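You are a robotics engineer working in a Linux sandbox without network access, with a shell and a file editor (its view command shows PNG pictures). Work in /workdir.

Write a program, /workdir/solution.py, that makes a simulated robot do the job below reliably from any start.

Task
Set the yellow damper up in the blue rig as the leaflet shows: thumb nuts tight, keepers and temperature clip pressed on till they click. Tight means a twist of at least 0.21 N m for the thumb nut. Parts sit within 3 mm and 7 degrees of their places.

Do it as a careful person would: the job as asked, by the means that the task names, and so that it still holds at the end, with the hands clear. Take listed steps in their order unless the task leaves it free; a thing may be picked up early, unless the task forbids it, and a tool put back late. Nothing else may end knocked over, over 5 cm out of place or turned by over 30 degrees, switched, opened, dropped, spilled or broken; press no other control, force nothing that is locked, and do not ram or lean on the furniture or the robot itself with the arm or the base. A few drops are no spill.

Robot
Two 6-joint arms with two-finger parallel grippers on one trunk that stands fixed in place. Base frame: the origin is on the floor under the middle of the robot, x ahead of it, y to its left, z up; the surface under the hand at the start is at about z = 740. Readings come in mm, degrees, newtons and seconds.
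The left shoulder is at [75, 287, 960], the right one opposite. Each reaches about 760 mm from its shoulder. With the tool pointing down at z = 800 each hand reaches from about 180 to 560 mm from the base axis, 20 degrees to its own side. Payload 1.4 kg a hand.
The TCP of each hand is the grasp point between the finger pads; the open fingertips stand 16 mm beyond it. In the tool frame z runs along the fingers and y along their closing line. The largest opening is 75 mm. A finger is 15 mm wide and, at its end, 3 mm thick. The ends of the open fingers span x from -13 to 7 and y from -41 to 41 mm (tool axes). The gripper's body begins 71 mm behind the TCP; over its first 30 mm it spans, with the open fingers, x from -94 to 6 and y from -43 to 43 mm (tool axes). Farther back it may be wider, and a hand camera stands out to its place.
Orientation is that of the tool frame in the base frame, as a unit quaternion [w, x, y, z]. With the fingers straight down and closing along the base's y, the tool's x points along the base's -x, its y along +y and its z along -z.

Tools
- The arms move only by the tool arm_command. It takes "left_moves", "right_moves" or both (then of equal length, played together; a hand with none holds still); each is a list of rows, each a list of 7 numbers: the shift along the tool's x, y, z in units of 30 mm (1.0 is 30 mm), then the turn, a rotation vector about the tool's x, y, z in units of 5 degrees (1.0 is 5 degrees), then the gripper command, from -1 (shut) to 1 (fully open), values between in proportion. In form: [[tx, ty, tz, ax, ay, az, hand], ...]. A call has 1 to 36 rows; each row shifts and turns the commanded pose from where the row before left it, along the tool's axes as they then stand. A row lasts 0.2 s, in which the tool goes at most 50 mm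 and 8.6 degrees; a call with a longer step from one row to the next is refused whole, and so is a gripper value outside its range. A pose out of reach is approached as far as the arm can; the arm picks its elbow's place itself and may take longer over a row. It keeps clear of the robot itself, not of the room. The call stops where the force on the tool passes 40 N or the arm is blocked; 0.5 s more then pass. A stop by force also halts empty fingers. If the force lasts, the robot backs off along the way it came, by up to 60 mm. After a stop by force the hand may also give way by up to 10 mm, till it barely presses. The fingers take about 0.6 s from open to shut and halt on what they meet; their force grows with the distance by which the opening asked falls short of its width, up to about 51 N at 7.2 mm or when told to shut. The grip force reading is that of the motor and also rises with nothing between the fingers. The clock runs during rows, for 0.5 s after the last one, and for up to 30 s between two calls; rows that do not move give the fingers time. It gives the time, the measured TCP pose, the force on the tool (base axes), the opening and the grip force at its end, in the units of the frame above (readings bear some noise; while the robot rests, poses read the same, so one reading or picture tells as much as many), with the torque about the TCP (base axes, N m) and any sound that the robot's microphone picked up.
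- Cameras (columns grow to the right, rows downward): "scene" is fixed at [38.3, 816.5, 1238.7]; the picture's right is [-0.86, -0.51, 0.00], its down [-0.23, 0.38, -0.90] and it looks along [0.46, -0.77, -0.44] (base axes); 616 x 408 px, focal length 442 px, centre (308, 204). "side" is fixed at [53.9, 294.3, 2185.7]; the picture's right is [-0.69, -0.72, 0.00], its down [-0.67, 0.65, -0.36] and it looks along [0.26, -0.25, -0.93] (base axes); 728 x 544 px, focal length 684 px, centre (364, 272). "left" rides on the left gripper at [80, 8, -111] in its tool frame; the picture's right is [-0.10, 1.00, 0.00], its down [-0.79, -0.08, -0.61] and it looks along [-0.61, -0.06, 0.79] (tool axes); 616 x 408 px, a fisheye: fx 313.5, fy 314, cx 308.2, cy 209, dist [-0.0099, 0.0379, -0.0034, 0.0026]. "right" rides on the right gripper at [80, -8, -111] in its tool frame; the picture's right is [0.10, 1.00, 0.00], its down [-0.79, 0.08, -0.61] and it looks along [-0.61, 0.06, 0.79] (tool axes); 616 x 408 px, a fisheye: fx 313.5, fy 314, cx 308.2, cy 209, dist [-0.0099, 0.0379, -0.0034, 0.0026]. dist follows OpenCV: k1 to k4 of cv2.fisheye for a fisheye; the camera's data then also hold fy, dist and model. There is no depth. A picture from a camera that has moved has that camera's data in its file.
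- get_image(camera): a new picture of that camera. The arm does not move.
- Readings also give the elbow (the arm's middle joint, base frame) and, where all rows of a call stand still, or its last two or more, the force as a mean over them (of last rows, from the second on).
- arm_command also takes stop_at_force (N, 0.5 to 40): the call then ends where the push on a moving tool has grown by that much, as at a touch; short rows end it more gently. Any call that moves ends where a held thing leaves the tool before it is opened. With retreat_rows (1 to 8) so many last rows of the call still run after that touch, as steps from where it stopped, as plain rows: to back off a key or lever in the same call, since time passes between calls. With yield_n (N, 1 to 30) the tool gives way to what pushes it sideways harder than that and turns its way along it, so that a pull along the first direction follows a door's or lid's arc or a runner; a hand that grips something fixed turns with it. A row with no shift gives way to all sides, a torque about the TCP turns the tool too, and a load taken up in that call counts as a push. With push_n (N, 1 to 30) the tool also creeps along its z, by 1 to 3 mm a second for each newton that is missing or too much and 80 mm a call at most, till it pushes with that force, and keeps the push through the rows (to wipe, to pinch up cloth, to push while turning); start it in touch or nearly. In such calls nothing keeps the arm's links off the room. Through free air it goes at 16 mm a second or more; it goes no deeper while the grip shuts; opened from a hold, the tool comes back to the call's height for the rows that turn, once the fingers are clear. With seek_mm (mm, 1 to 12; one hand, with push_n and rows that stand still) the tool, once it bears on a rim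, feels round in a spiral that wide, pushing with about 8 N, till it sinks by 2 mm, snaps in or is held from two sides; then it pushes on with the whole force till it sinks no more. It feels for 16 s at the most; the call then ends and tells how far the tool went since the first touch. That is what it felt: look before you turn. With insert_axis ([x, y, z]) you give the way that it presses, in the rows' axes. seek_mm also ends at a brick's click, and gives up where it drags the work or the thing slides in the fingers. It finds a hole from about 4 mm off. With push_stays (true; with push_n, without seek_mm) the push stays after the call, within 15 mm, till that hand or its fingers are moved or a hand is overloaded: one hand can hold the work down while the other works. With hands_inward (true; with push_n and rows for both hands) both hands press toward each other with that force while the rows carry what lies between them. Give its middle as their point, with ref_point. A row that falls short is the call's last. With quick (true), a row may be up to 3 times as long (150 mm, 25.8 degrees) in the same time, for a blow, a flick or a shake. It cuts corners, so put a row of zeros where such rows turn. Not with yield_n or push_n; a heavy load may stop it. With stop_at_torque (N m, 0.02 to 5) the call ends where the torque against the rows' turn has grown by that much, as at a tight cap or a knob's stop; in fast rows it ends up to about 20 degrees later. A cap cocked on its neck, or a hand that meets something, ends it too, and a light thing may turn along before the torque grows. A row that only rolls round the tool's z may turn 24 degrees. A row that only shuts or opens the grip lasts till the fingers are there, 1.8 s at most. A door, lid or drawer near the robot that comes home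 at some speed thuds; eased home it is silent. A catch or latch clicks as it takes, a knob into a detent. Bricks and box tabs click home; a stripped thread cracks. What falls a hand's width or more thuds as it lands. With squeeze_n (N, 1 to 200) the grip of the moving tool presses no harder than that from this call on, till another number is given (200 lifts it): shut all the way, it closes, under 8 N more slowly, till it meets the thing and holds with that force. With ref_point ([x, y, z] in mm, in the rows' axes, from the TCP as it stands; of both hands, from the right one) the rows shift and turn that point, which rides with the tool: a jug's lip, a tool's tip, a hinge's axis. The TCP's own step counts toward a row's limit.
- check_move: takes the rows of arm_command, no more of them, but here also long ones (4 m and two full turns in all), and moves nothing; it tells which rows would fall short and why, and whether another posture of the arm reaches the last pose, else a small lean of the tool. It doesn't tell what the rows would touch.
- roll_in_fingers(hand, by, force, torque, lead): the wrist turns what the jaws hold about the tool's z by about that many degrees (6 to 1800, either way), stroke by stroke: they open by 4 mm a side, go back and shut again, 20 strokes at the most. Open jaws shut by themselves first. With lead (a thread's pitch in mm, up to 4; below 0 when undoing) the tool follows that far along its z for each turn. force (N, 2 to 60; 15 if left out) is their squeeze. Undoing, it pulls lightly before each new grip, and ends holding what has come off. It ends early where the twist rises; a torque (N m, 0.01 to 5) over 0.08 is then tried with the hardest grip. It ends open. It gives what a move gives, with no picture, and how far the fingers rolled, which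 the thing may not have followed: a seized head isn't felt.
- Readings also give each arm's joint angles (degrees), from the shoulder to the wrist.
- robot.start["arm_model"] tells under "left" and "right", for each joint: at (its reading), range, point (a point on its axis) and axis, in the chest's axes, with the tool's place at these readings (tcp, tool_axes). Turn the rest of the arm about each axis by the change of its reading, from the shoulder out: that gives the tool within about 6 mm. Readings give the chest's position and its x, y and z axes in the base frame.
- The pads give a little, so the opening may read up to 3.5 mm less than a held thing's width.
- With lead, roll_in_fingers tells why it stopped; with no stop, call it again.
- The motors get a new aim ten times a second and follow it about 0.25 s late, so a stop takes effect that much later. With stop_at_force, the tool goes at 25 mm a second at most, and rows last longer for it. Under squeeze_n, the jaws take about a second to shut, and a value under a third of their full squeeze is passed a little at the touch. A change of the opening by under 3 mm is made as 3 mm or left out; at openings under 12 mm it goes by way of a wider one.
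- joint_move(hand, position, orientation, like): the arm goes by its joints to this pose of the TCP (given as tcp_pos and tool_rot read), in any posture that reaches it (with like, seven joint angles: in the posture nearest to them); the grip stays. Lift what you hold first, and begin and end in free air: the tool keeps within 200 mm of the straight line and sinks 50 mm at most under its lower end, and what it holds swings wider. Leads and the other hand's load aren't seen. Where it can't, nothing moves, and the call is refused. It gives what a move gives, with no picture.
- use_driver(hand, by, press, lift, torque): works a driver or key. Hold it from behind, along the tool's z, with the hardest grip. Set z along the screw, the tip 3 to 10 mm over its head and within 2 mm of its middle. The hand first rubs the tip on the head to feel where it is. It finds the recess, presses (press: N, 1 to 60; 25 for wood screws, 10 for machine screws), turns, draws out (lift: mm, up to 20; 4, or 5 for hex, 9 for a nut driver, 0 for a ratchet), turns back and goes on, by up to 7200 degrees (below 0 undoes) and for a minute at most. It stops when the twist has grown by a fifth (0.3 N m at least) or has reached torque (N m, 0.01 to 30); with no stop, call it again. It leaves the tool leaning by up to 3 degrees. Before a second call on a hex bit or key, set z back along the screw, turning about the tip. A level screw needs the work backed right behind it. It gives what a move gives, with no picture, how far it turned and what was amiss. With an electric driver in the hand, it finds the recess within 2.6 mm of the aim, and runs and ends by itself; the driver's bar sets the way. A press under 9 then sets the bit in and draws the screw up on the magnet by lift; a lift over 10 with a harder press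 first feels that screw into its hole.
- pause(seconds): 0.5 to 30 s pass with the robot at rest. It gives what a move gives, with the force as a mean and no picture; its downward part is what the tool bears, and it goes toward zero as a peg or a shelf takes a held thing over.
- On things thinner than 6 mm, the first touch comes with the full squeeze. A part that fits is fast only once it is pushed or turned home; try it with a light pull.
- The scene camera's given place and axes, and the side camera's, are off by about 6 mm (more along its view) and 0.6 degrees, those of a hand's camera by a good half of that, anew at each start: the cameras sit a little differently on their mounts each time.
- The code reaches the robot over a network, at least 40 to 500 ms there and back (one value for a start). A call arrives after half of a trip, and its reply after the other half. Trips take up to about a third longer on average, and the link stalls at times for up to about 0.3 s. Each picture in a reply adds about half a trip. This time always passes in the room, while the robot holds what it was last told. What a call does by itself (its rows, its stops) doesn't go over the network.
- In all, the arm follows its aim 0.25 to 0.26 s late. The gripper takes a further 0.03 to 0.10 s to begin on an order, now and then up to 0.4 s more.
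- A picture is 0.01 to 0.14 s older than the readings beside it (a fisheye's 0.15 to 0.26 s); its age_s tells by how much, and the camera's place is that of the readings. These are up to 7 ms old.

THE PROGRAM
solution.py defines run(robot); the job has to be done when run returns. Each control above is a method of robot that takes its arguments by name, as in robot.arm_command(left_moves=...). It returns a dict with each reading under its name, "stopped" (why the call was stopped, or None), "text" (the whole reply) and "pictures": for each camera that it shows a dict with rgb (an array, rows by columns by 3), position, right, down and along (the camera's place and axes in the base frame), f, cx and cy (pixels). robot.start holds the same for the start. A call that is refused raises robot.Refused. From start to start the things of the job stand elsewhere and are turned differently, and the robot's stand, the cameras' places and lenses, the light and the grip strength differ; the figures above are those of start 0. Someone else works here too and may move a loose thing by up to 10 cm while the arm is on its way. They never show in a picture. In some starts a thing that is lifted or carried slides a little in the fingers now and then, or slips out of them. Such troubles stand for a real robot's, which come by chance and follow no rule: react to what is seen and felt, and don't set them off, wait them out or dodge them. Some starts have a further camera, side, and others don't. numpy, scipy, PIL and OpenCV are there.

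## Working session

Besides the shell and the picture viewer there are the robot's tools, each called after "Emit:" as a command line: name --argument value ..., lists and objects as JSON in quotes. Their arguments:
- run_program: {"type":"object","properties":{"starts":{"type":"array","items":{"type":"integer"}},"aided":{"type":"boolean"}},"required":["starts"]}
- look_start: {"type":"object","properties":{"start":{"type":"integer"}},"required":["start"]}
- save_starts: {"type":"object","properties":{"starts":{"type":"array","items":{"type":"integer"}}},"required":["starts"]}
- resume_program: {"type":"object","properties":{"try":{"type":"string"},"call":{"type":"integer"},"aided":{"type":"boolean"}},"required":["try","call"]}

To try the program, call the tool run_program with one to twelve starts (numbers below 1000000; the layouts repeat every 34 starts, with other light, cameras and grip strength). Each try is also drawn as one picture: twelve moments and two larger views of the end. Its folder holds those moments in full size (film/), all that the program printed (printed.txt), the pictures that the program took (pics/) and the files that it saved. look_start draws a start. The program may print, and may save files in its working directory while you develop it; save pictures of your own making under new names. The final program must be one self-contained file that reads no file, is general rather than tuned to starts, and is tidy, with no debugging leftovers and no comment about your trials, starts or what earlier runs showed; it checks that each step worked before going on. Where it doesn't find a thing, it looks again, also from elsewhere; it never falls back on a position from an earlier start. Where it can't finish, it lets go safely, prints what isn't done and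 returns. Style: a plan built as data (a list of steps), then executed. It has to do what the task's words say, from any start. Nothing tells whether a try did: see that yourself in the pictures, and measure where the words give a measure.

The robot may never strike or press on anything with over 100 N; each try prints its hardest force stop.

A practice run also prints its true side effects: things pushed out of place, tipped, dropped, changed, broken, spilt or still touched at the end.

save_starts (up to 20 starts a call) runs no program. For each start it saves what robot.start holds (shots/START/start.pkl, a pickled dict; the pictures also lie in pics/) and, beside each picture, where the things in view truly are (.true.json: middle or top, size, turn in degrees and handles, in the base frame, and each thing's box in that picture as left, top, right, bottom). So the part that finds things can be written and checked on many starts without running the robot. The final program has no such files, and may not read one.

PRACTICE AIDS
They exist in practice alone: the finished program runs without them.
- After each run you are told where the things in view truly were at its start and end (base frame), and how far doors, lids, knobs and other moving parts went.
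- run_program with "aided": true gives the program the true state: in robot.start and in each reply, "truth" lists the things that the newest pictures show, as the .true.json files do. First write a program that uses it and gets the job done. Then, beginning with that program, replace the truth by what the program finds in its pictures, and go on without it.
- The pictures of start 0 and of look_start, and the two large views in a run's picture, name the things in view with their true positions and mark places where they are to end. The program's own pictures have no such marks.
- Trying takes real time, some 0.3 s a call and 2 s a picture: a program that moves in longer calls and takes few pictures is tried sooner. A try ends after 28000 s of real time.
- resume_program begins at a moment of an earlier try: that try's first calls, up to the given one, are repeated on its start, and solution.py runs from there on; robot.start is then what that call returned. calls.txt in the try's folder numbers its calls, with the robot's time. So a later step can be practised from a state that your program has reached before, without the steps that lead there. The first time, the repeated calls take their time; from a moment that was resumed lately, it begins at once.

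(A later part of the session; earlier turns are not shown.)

View /workdir/v/a.png

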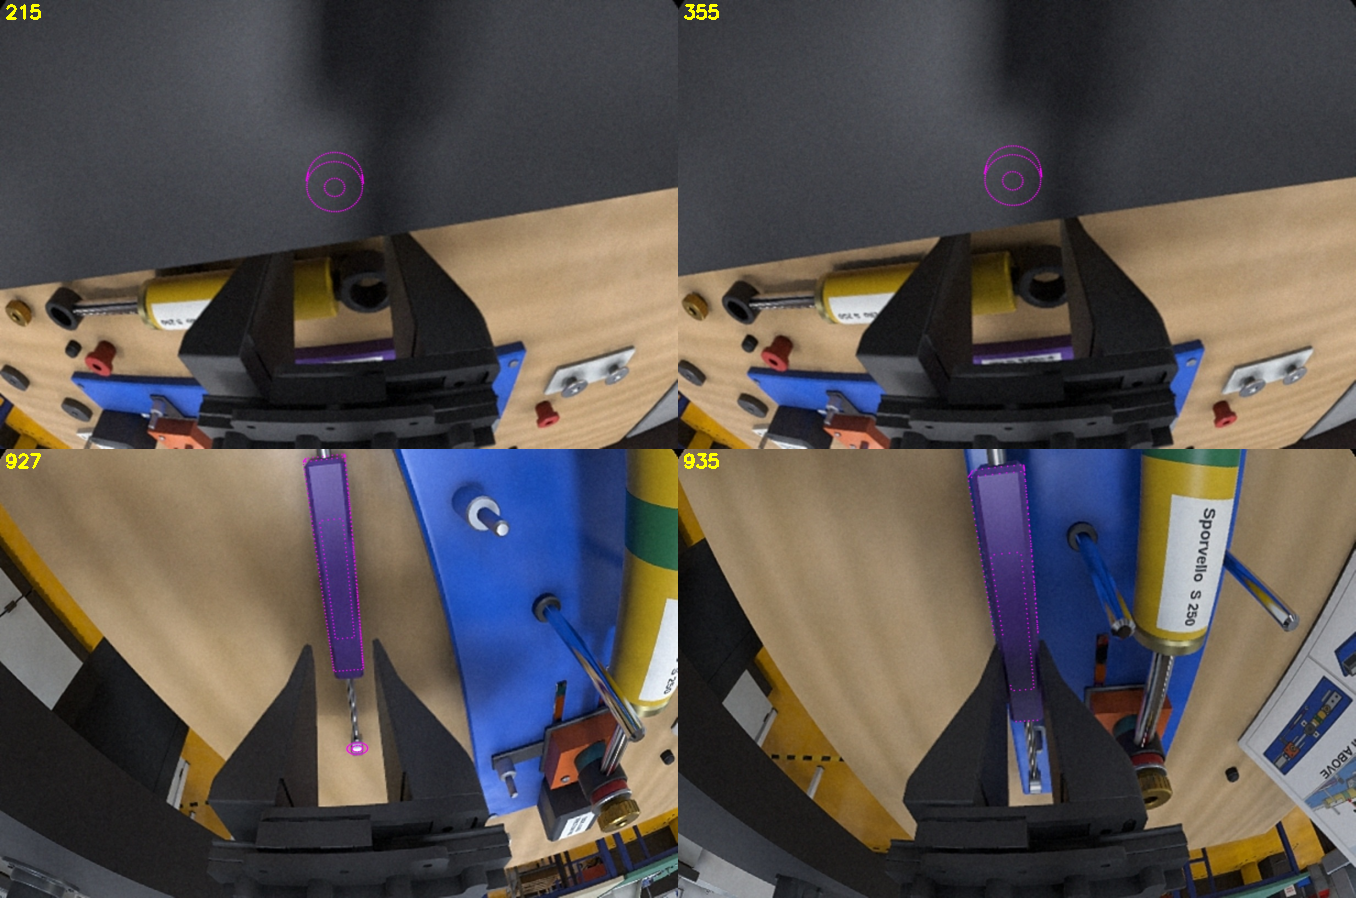

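```bash
cd /workdir; wc -l src/*; cat build.sh; cat src/l_fitter.py
```

```text
    80 src/a_geom.py
   108 src/b_arm.py
   141 src/c_shape.py
    74 src/d_models.py
   192 src/d_parts.py
   158 src/e_view.py
   225 src/f_hand.py
   123 src/g_calibrate.py
   147 src/h_find.py
   229 src/i_plan.py
    51 src/j_steps.py
   158 src/k_bench.py
   430 src/l_fitter.py
    11 src/m_run.py
  2127 total
#!/bin/bash
cd /workdir; cat src/[a-y]_*.py > sol.py
# ---------------------------------------------------------------- fitting the parts

ATTEMPTS = 8
AWKWARD = 14.0  # the cost of a grasp that is better avoided
PUSHES = (18, 26, 34, 42, 50, 58)  # N
# Where a pin is felt for, in strides along the camera's line of sight, in which it judges worst, and across it.
HOPS = [(-0.4, 0), (-1.4, 0), (0.6, 0), (-0.7, -1), (-0.7, 1), (-2.4, 0), (-0.6, 0), (1.6, 0),
        (-1.8, -1), (-1.8, 1), (0.4, -1), (0.4, 1), (-3.3, 0)]
THREAD_PITCH, MOST_TURNING = 1.5, 2600
TIGHT = 0.42  # N m, twice what the task asks


@dataclass
class Grip:
    hand: Hand
    thing: Thing
    taken: np.ndarray  # the thing's pose in the tool frame when the fingers shut, or since it last slid
    width: float

    def __post_init__(self):
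        self.held, self.origin = self.taken, self.thing.pose

    @property
    def pose(self):
        return self.hand.pose @ self.held

    @property
    def middle(self):
        return apply(self.held, self.thing.kind.shape.middle)

    @property
    def bearing(self):
        """The leads with which the arm takes up the thing's weight."""
        return -self.thing.kind.weight * leads_to_press(self.hand.side, self.hand.joints + self.hand.offsets, self.middle)

    @property
    def holds(self):
        return self.hand.opening == 0 and self.hand.width > max(self.width - 4, 2)

    @property
    def grasps(self):
        return Grasps(self.thing.kind, [inverse(self.held)], [self.width], [0])

    def tool_for(self, pose):
        return pose @ inverse(self.held)

    def check(self):
        if not self.holds:
            raise Setback("it slipped out of the fingers")
        self.thing.pose = self.pose


def tolerances(kind, sideways, upward):
    """How closely a part has to be brought to a pose, along and about the three axes."""
    extent = np.abs(kind.shape.points).max(0)
    spin = 3 if kind.symmetry == ROUND else np.clip(57 * sideways / extent[:2].max(), 0.25, 1)
    return np.r_[sideways, sideways, upward, np.clip(70 / extent[1::-1], 0.6, 1.5), spin]


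class Fitter(Bench):
    def __init__(self, robot):
        super().__init__(robot)
        self.grip = self.doubtful = None
        self.shunned, self.dropped = [], set()

    def carry_out(self, step):
        """Does a step, starting it anew after each setback. Returns whether it is done."""
        self.shunned = []
        self.listen()
        for _ in range(ATTEMPTS):
            try:
                self.put_right(step)
                self.bring_forward(step)
                self.fit(step)
                return True
            except Setback as setback:
                print(f"{step.label}: {setback}")
                note("SETBACK", str(setback))
        return False

    def listen(self):
        for hand in self.hands:
            hand.heard = ""

    @property
    def clicked(self):
        return any(sound in hand.heard for hand in self.hands for sound in ("snap", "click"))

    def bring_forward(self, step):
        """Moves the parts beside the rig that this step would put out of the hands' reach."""
        for thing in list(self.loose):
            if thing.kind.holds and thing.kind is not step.kind and RIG.distance(thing.pose[:3, 3]) < 160:
                later = self.terrain(thing, extra=[(step.kind.shape, step.goal)])
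                cost = pick_cost(self.hands, thing, later)
                if cost > AWKWARD and cost > pick_cost(self.hands, thing, self.terrain(thing)) + 2:
                    transfer = plan_transfer(self.hands, thing, step_for(thing.kind), self.terrain(thing), self.shunned, True)
                    note("bring forward", thing.kind.name, thing.pose[:3, 3], cost, transfer and transfer.target[:3, 3])
                    if transfer:
                        self.set_down(self.take_hold(thing, transfer), transfer.target)

    def fit(self, step):
        thing, transfer = self.choose(step)
        while not transfer.final:
            self.set_down(self.take_hold(thing, transfer), transfer.target)
            thing, transfer = self.choose(step)
        on_pins = step.carries(thing)
        grip = self.take_hold(thing, transfer)
        goal = shifted(grip.pose, (step.seat[2] - grip.pose[2, 3]) * Z)
        if not on_pins or step.finish == "screw" and not self.catches_thread(grip, transfer.stroke):
            goal = self.thread_on(grip, step, transfer)
        {"rest": self.lower, "click": self.press_home, "screw": self.screw_down}[step.finish](grip, step, goal, transfer)
        self.let_go(grip)
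        if step.kind is BUSH and thing.pose[2, 3] > step.seat[2] + 12:
            self.shake_in(thing)
        self.confirm(thing, step, self.goal_on_bases(step, transfer.target), grip.hand)

    def choose(self, step):
        """The part for a step, the leftmost first as the steps go from left to right, and how to move it."""
        if not any(thing.kind is step.kind for thing in self.loose):
            self.search(TOP, step.kind, step.kind in self.dropped)
        things = [thing for thing in self.loose if thing.kind is step.kind]
        for thing in sorted(things, key=lambda thing: (not step.carries(thing), -thing.pose[1, 3])):
            transfer = plan_transfer(self.hands, thing, step, self.terrain(thing), self.shunned)
            if transfer:
                note("==", step.label, transfer.hand.name, transfer.cost, transfer.width, transfer.final, transfer.stroke, "pitch",
                     -np.degrees(np.arcsin((thing.pose @ transfer.grasp)[2, 0])), "at", apply(transfer.grasp, FINGER_END), thing.pose[:3, 3])
                return thing, transfer
        raise Setback("no hand can take it" if things else "it is nowhere to be seen")

    def put_right(self, step):
        """After a setback: frees the hand, and finds the part again."""
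        grip = self.grip
        if grip and grip.holds and grip.thing in self.loose:
            grip.hand.relax()
            held = Thing(grip.thing.kind, grip.pose)
            if not (step.carries(held, 5) or step.carries(held) and (self.clicked or self.is_pinned(grip))):
                self.put_aside(grip)
        if self.grip:
            self.let_go(grip)
        if self.doubtful and self.doubtful not in self.placed:
            self.find_again(self.doubtful, step)
        self.doubtful = None

    def find_again(self, thing, step):
        """Looks for a part on its pins, then about where it was last, then all over the table."""
        kind, place = thing.kind, thing.pose[:3, 3]
        if thing in self.loose:
            self.loose.remove(thing)
        if thing.handled:
            self.dropped.add(kind)
        if kind is step.kind and norm(place[:2] - step.seat[:2]) < 25:
            thing = Thing(kind, self.goal_on_bases(step, step.goal), True)
            if self.sight_on_pins(self.inspect_on_rig(self.nearest_hand(place), thing), thing, step):
                self.loose.append(thing)
        for area in (place[:2, None] + (-150, 150), TOP):
            if kind in self.missing():
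                self.search(area, kind, kind in self.dropped)
        self.dropped.intersection_update(self.missing())

    def take_hold(self, thing, transfer):
        hand, kind = transfer.hand, thing.kind
        hand.opening = min(transfer.width + 2 * GAP, FULL_OPENING)
        line, clear = approach(thing, transfer)
        over = hand.within_reach(shifted(thing.pose @ transfer.grasp, (clear + 16) * line))
        self.travel(hand, over)
        view, self.doubtful = hand.look(), thing
        if view.hidden(apply(thing.pose, kind.shape.points), self.bodies(thing), 1.5).mean() > 0.5:
            view = [view, *self.inspect(hand, thing.middle)][-1]
            self.travel(hand, over)
        near, wide = covariance((0.8, 0.8, 0.6, 0, 0, thing.spin)), covariance((5, 5, 0.6, 0, 0, 4 * thing.spin))
        fit = surest_fit([view], thing, thing.pose[:3, 3], near, wide, self.bodies(thing))
        seen = nudged(thing.pose, fit.step)
        note("pick look", view, [(kind.shape, seen)], fit)
        if fit.support < kind.plainly or thing.apart(seen) > 8:
            if fit.support > 0.5:
                thing.pose, self.doubtful = seen, None
            raise Setback("it isn't where it was")
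        tool = seen @ transfer.grasp
        self.shunned.append((hand, tool))
        thing.pose, thing.handled = seen, True
        self.grip = grip = Grip(hand, thing, inverse(transfer.grasp), transfer.width)
        for far, tolerance in ((clear, (1.2, 1.2, 4, 2, 2, 1.5)), (0, (1.2, 1.2, 1.3, 1.5, 1.5, 1.5))):
            hand.slide(shifted(tool, far * line), hold=1)
            hand.home_in(shifted(tool, far * line), FINGER_END, tolerance)
        hand.set_grip(0, 1)
        note("shut", hand.width, transfer.width, difference(hand.pose @ frame(FINGER_END), tool @ frame(FINGER_END)))
        if abs(hand.width + 1 - transfer.width) > 3.5:
            hand.set_grip(min(transfer.width + 2 * GAP, FULL_OPENING), 2)
            raise Setback("the fingers didn't shut on it as they should")
        pinch = inverse(hand.pose) @ tool @ frame(FINGER_END)
        squared = np.r_[-pinch[1, 3] * Y, np.degrees(np.cross(pinch[:3, 1], Y))]
        grip.held = grip.taken = nudged(inverse(hand.pose) @ seen, squared, pinch[:3, 3])
        grip.width = hand.width
        return grip

    def carry(self, grip, pose):
        """Lifts the held thing and takes it to a pose."""
        grip.hand.slide(grip.hand.within_reach(shifted(grip.hand.pose, 30 * Z)), 6, lead=grip.bearing)
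        grip.check()
        self.travel(grip.hand, grip.hand.within_reach(grip.tool_for(pose)), grip)

    def set_down(self, grip, pose):
        self.carry(grip, shifted(pose, 20 * Z))
        self.sight_held(grip.hand.look(), grip)
        self.dip_onto(grip, pose, 3, 1.0)
        self.let_go(grip)
        grip.thing.pose, self.doubtful = frame((*grip.thing.pose[:2, 3], pose[2, 3]), pose[:3, :3]), None

    def put_aside(self, grip):
        """Sets the held thing down on the table wherever that is easiest."""
        terrain, grasps = self.terrain(grip.thing), grip.grasps
        places = [grip.origin, *resting_places(grip.thing, terrain, [grip.origin[:3, 3]])]
        costs = np.array([grasp_costs(grip.hand, grasps, place, terrain)[:, 0] for place in places])
        place, turned = np.unravel_index(costs.argmin(), costs.shape)
        self.set_down(grip, places[place] @ grasps.poses[turned, 0] @ grip.held)

    def let_go(self, grip):
        hand = grip.hand
        hand.relax()
        grip.thing.pose, self.grip = grip.pose, None
        hand.set_grip(min(grip.width + 2 * GAP + 1, FULL_OPENING), 2)
        hand.slide(shifted(hand.pose, 30 * Z), 6)

    def sight_held(self, view, grip):
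        """Finds how the thing sits in the fingers. Returns whether it has slid."""
        grip.check()
        tool, thing = grip.hand.pose, Thing(grip.thing.kind, grip.hand.pose @ grip.taken)
        about = apply(tool, FINGER_END)
        near, wide = covariance((0.8, 0.5, 0.8, 0.5, 1.5, 0.5), tool), covariance((4, 0.5, 4, 1, 8, 1), tool)
        fit = surest_fit([view], thing, about, near, wide)
        grip.held = inverse(tool) @ nudged(thing.pose, fit.step, about)
        note("held", view, [(thing.kind.shape, grip.pose)], fit)
        slid = norm(fit.step[:3]) > 3 or norm(fit.step[3:]) > 5
        if slid:
            grip.taken = grip.held
        return slid

    def sight_base(self, view, rig, base):
        """Finds how far a placed part has shifted within its play."""
        others = [(shape, rig @ pose) for shape, pose in self.bodies(base)[1:]]
        pose = rig @ base.pose
        fit = fit_edges([view], [(base.kind.shape, pose)], pose[:3, 3], (1, 0.5, 0, 0, 0, 1), others, (4, 2, 2))
        if fit.support > 0.3:
            base.pose = inverse(rig) @ nudged(pose, fit.step)
        note("base", view, [(base.kind.shape, rig @ base.pose)], fit)

    def goal_on_bases(self, step, target):
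        """The target, moved along with the parts that carry it."""
        bases = [thing for thing in self.placed if thing.kind in step.bases]
        if not bases:
            return target
        seats = np.array([step_for(base.kind).seat for base in bases])
        shifts = (np.array([base.pose[:3, 3] for base in bases]) - seats) * (1, 1, 0)
        spin = np.degrees(np.polyfit(seats[:, 1], -shifts[:, 0], 1)[0]) if len(bases) > 1 else 0
        return nudged(target, np.r_[shifts.mean(0), 0, 0, spin])

    def sight_goal(self, grip, step, target):
        """From one picture: where the held thing has to go, as the arm's readings have it."""
        view = grip.hand.look()
        if self.sight_held(view, grip):
            grasps = Grasps(step.kind, [inverse(step.goal) @ grip.tool_for(target)], [grip.width], [0])
            if np.isinf(goal_costs(grip.hand, grasps, step, self.terrain(grip.thing))[0][0, 0]):
                raise Setback("it has slid too far in the fingers")
        rig = self.sight_rig(view)
        for base in self.placed:
            if base.kind in step.bases:
                self.sight_base(view, rig, base)
        return rig @ self.goal_on_bases(step, target)

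    def hover(self, grip, pose, sideways, upward):
        tool = grip.tool_for(pose)
        grip.hand.slide(tool, hold=1)
        grip.hand.home_in(tool, grip.held[:3, 3], tolerances(grip.thing.kind, sideways, upward))

    def dip_onto(self, grip, pose, depth, sideways=0.45):
        """From just above, lowers the held thing through a pose. Returns how far below it it got."""
        hand, point = grip.hand, grip.held[:3, 3]
        line = hand.dip_line(point)[0]
        self.hover(grip, shifted(pose, -3.5 * line), 1.0, 2)
        hand.home_in(grip.tool_for(shifted(pose, (pose[2, 3] - max(grip.pose[2, 3], pose[2, 3] + 1.5)) * line)), point,
                     tolerances(grip.thing.kind, sideways, 1.5))
        before = difference(grip.pose, pose)
        sunk = pose[2, 3] - hand.dip(point, pose[2, 3] - depth)
        note("dip", before[:3] + before[2] * line, before[2:], "->", difference(grip.pose, pose)[:3], hand.force)
        return sunk

    def thread_on(self, grip, step, transfer):
        """Starts a held thing on its pins. Returns its goal, as the arm's readings have it."""
        hand, target, lift = grip.hand, transfer.target, step.entry - step.seat[2]
        self.carry(grip, shifted(target, (lift + 20) * Z))
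        self.hover(grip, shifted(self.sight_goal(grip, step, target), (lift + 6) * Z), 1.5, 3)
        for hop in HOPS:
            goal = self.sight_goal(grip, step, target)
            sight = (grip.pose - hand.pose @ hand.mount)[:3, 3] * (1, 1, 0)
            goal = shifted(goal, step.stride * (hop[0] * sight + hop[1] * np.cross(Z, sight)) / norm(sight))
            self.listen()
            sunk = self.dip_onto(grip, shifted(goal, lift * Z), 8)
            entered = sunk > 4 and norm((grip.pose - goal)[:2, 3]) < step.play + 1.2
            if self.catches_thread(grip, transfer.stroke) if step.finish == "screw" else entered or self.clicked:
                return goal
            hand.slide(shifted(hand.pose, (goal[2, 3] + lift + 7 - grip.pose[2, 3]) * Z))
        raise Setback("it wouldn't go on")

    def lower(self, grip, step, goal, transfer):
        """Slides a thing down its pins. The damper and the clip have so much play that they are set down by sight."""
        high = grip.pose[2, 3] - goal[2, 3]
        if step.kind is DAMPER and high > 6 or step.kind is CLIP and not self.clicked:
            self.hover(grip, shifted(goal, 6 * Z), 1, 2)
            self.dip_onto(grip, self.sight_goal(grip, step, transfer.target), 2)
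        elif high > 4 or step.finish == "rest":
            grip.hand.slide(grip.tool_for(shifted(goal, (step.drop - 2) * Z)), 4, 2, touching=True)
        note("down", difference(grip.pose, goal), grip.hand.force)
        if norm((grip.pose - goal)[:2, 3]) > 8:
            raise Setback("it has gone beside its pin")

    def shake_in(self, bush):
        """Moves the damper's eye to and fro under a bush that has stopped on its rim, for the bush to drop in."""
        damper, step = next(thing for thing in self.placed if thing.kind is DAMPER), step_for(DAMPER)
        transfer = plan_transfer(self.hands, damper, step, self.terrain(damper), self.shunned)
        if not transfer:
            raise Setback("no hand can take the damper")
        note("shake", transfer.hand.name, transfer.cost, apply(transfer.grasp, FINGER_END))
        grip = self.take_hold(damper, transfer)
        hand, goal = grip.hand, self.sight_goal(grip, step, step.goal)
        goal = shifted(goal, (grip.pose[2, 3] - goal[2, 3]) * Z)
        pivot = max(apply(goal, DAMPER.eyes), key=lambda eye: norm(eye - bush.pose[:3, 3]))
        poses = [nudged(goal, np.array([0, 2.5 * np.sin(phase), 0, 0, 0, 1.1 * np.sin(9 * phase)]), pivot)
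                 for phase in np.linspace(0, 2 * np.pi, 2 * MOST_ROWS)]
        path = hand.joints_for(np.array([hand.pose] + [grip.tool_for(pose) for pose in poses]))
        note("before", difference(grip.pose, goal))
        hand.follow(path[1:] + hand.joints - path[0], touching=True, lead=0.7 * grip.bearing)
        note("shaken", difference(grip.pose, goal), hand.force)
        self.let_go(grip)
        damper.pose, self.doubtful = self.goal_on_bases(step, step.goal), bush

    def press_home(self, grip, step, goal, transfer):
        """Presses a thing on, harder each time, till it clicks."""
        self.lower(grip, step, goal, transfer)
        hand, joints = grip.hand, grip.hand.joints
        for force in PUSHES:
            hand.push(joints, force, grip.held[:3, 3])
            note("push", force, hand.heard, difference(grip.pose, goal), hand.force)
            if self.clicked:
                return
            grip.check()
        raise Setback("it didn't click")

    def is_pinned(self, grip):
        """Tries by a light push sideways whether the held thing is on a pin."""
        hand, tool, before = grip.hand, grip.hand.pose, grip.pose
        hand.slide(shifted(tool, (0, 11, 1.5)), hold=2, touching=True)
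        moved = grip.pose[1, 3] - before[1, 3]
        note("pushed sideways", difference(grip.pose, before))
        hand.slide(shifted(tool, (moved > 5) * 2 * Z), hold=1, touching=True)
        return moved < 5

    def catches_thread(self, grip, stroke):
        """Gives a nut a first turn on its pin. Returns whether it has caught."""
        hand, centre = grip.hand, grip.pose[:3, 3]
        lead = 3 * leads_to_press(hand.side, hand.joints + hand.offsets, grip.held[:3, 3])
        hand.wheel(hand.pose, centre, 0, -min(stroke, 45), touching=True, lead=lead, may_stop=True, stop_at_torque=TIGHT)
        return self.is_pinned(grip)

    def screw_down(self, grip, step, goal, transfer):
        """Turns a nut that has caught its thread, stroke by stroke, till two strokes running stop at the twist."""
        hand, stroke, turned, stops = grip.hand, transfer.stroke, 0, 0
        first = min(grip.pose[2, 3], step.entry - 1) - step.seat[2]
        while turned < MOST_TURNING:
            left = max(first - THREAD_PITCH * turned / 360, 0)
            nut = shifted(goal, left * Z)
            tool, centre = grip.tool_for(nut), nut[:3, 3]
            hand.relax()
            hand.set_grip(grip.width + 2 * GAP, 1)
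            hand.wheel(tool, centre, wrap(yaw_of(grip.pose) - yaw_of(nut)), 0, hold=2)
            hand.set_grip(0, 1)
            grip.check()
            stopped = hand.wheel(tool, centre, 0, -stroke, 7.5 if left > 1 else 2.5 if stops else 4, touching=True,
                                 may_stop=True, stop_at_torque=TIGHT)
            angle = abs(wrap(yaw_of(nut) - yaw_of(grip.pose)))
            turned += angle
            stops = stops + 1 if stopped and "torque" in stopped else 0
            note("stroke", angle, stopped, turned, hand.torque, grip.pose[:3, 3] - centre, hand.heard)
            if stops > 1 and angle < 30:
                return
        raise Setback("it doesn't get tight")

    def inspect_on_rig(self, hand, thing):
        """Two views of a thing on the rig: from two sides, or of the two ends of a long one."""
        return [self.set_right(view) for eye in thing.eyes for view in self.inspect(hand, eye + 15 * Z, 2 // len(thing.eyes))]

    def sight_on_pins(self, views, thing, step):
        """Fits a thing at each height from its seat to the top of its pins. Returns whether it is there."""
        spin = 0 if thing.kind.symmetry == ROUND else 1.5
        near, others = covariance((0.7 + spin / 2, 0.7 + spin / 2, 1.5, 0.5, 0.5, spin)), self.bodies(thing)
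        tries = [Thing(thing.kind, shifted(thing.pose, z * Z)) for z in np.arange(0, step.entry - step.seat[2] + 3, 3)]
        fits = [fit_edges(views, [one.body], one.pose[:3, 3], near, others, (6, 3, 2)) for one in tries]
        if spin:
            fits[0] = surest_fit(views, thing, thing.pose[:3, 3], near, covariance((4, 4, 1, 2, 3, 2)), others)
        best = np.argmax([fit.support + 0.03 * (fit is fits[0]) for fit in fits])
        thing.pose = nudged(tries[best].pose, fits[best].step)
        for view in views:
            note("after", view, [thing.body], fits[best], [round(fit.support, 2) for fit in fits])
        behind = fit_edges(views, others, thing.middle, (0.6, 0.6, 0.3, 0, 0, 0), (), (3, 2), thing.body)
        note("there", fits[best].support, behind.support, colour_share(views, thing, others))
        return fits[best].support > max(0.3, behind.support) and colour_share(views, thing, others) > 0.25

    def confirm(self, thing, step, goal, hand):
        """Checks by sight that a thing sits in its place."""
        seats = apply(goal, thing.kind.eyes)
        for close_by in (norm((seats - apply(hand.pose, FINGER_END))[:, :2]).max() < 50, False):
            thing.pose = goal
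            views = [self.set_right(hand.look())] if close_by else self.inspect_on_rig(hand, thing)
            there, off = self.sight_on_pins(views, thing, step), thing.eyes - seats
            if there and norm(off[:, :2]).max() < step.play and np.abs(off[:, 2]).max() < 2.8:
                thing.pose, self.doubtful = flat(*thing.pose[:2, 3], goal[2, 3], yaw_of(thing.pose)), None
                self.loose.remove(thing)
                self.placed.append(thing)
                return
        raise Setback("it doesn't sit in its place")

    def stand_down(self, step):
        """Lets go of anything still held, and takes the hands clear."""
        self.doubtful = None
        for _ in range(3):
            with contextlib.suppress(Setback):
                self.put_right(step)
                self.park()
                return
```

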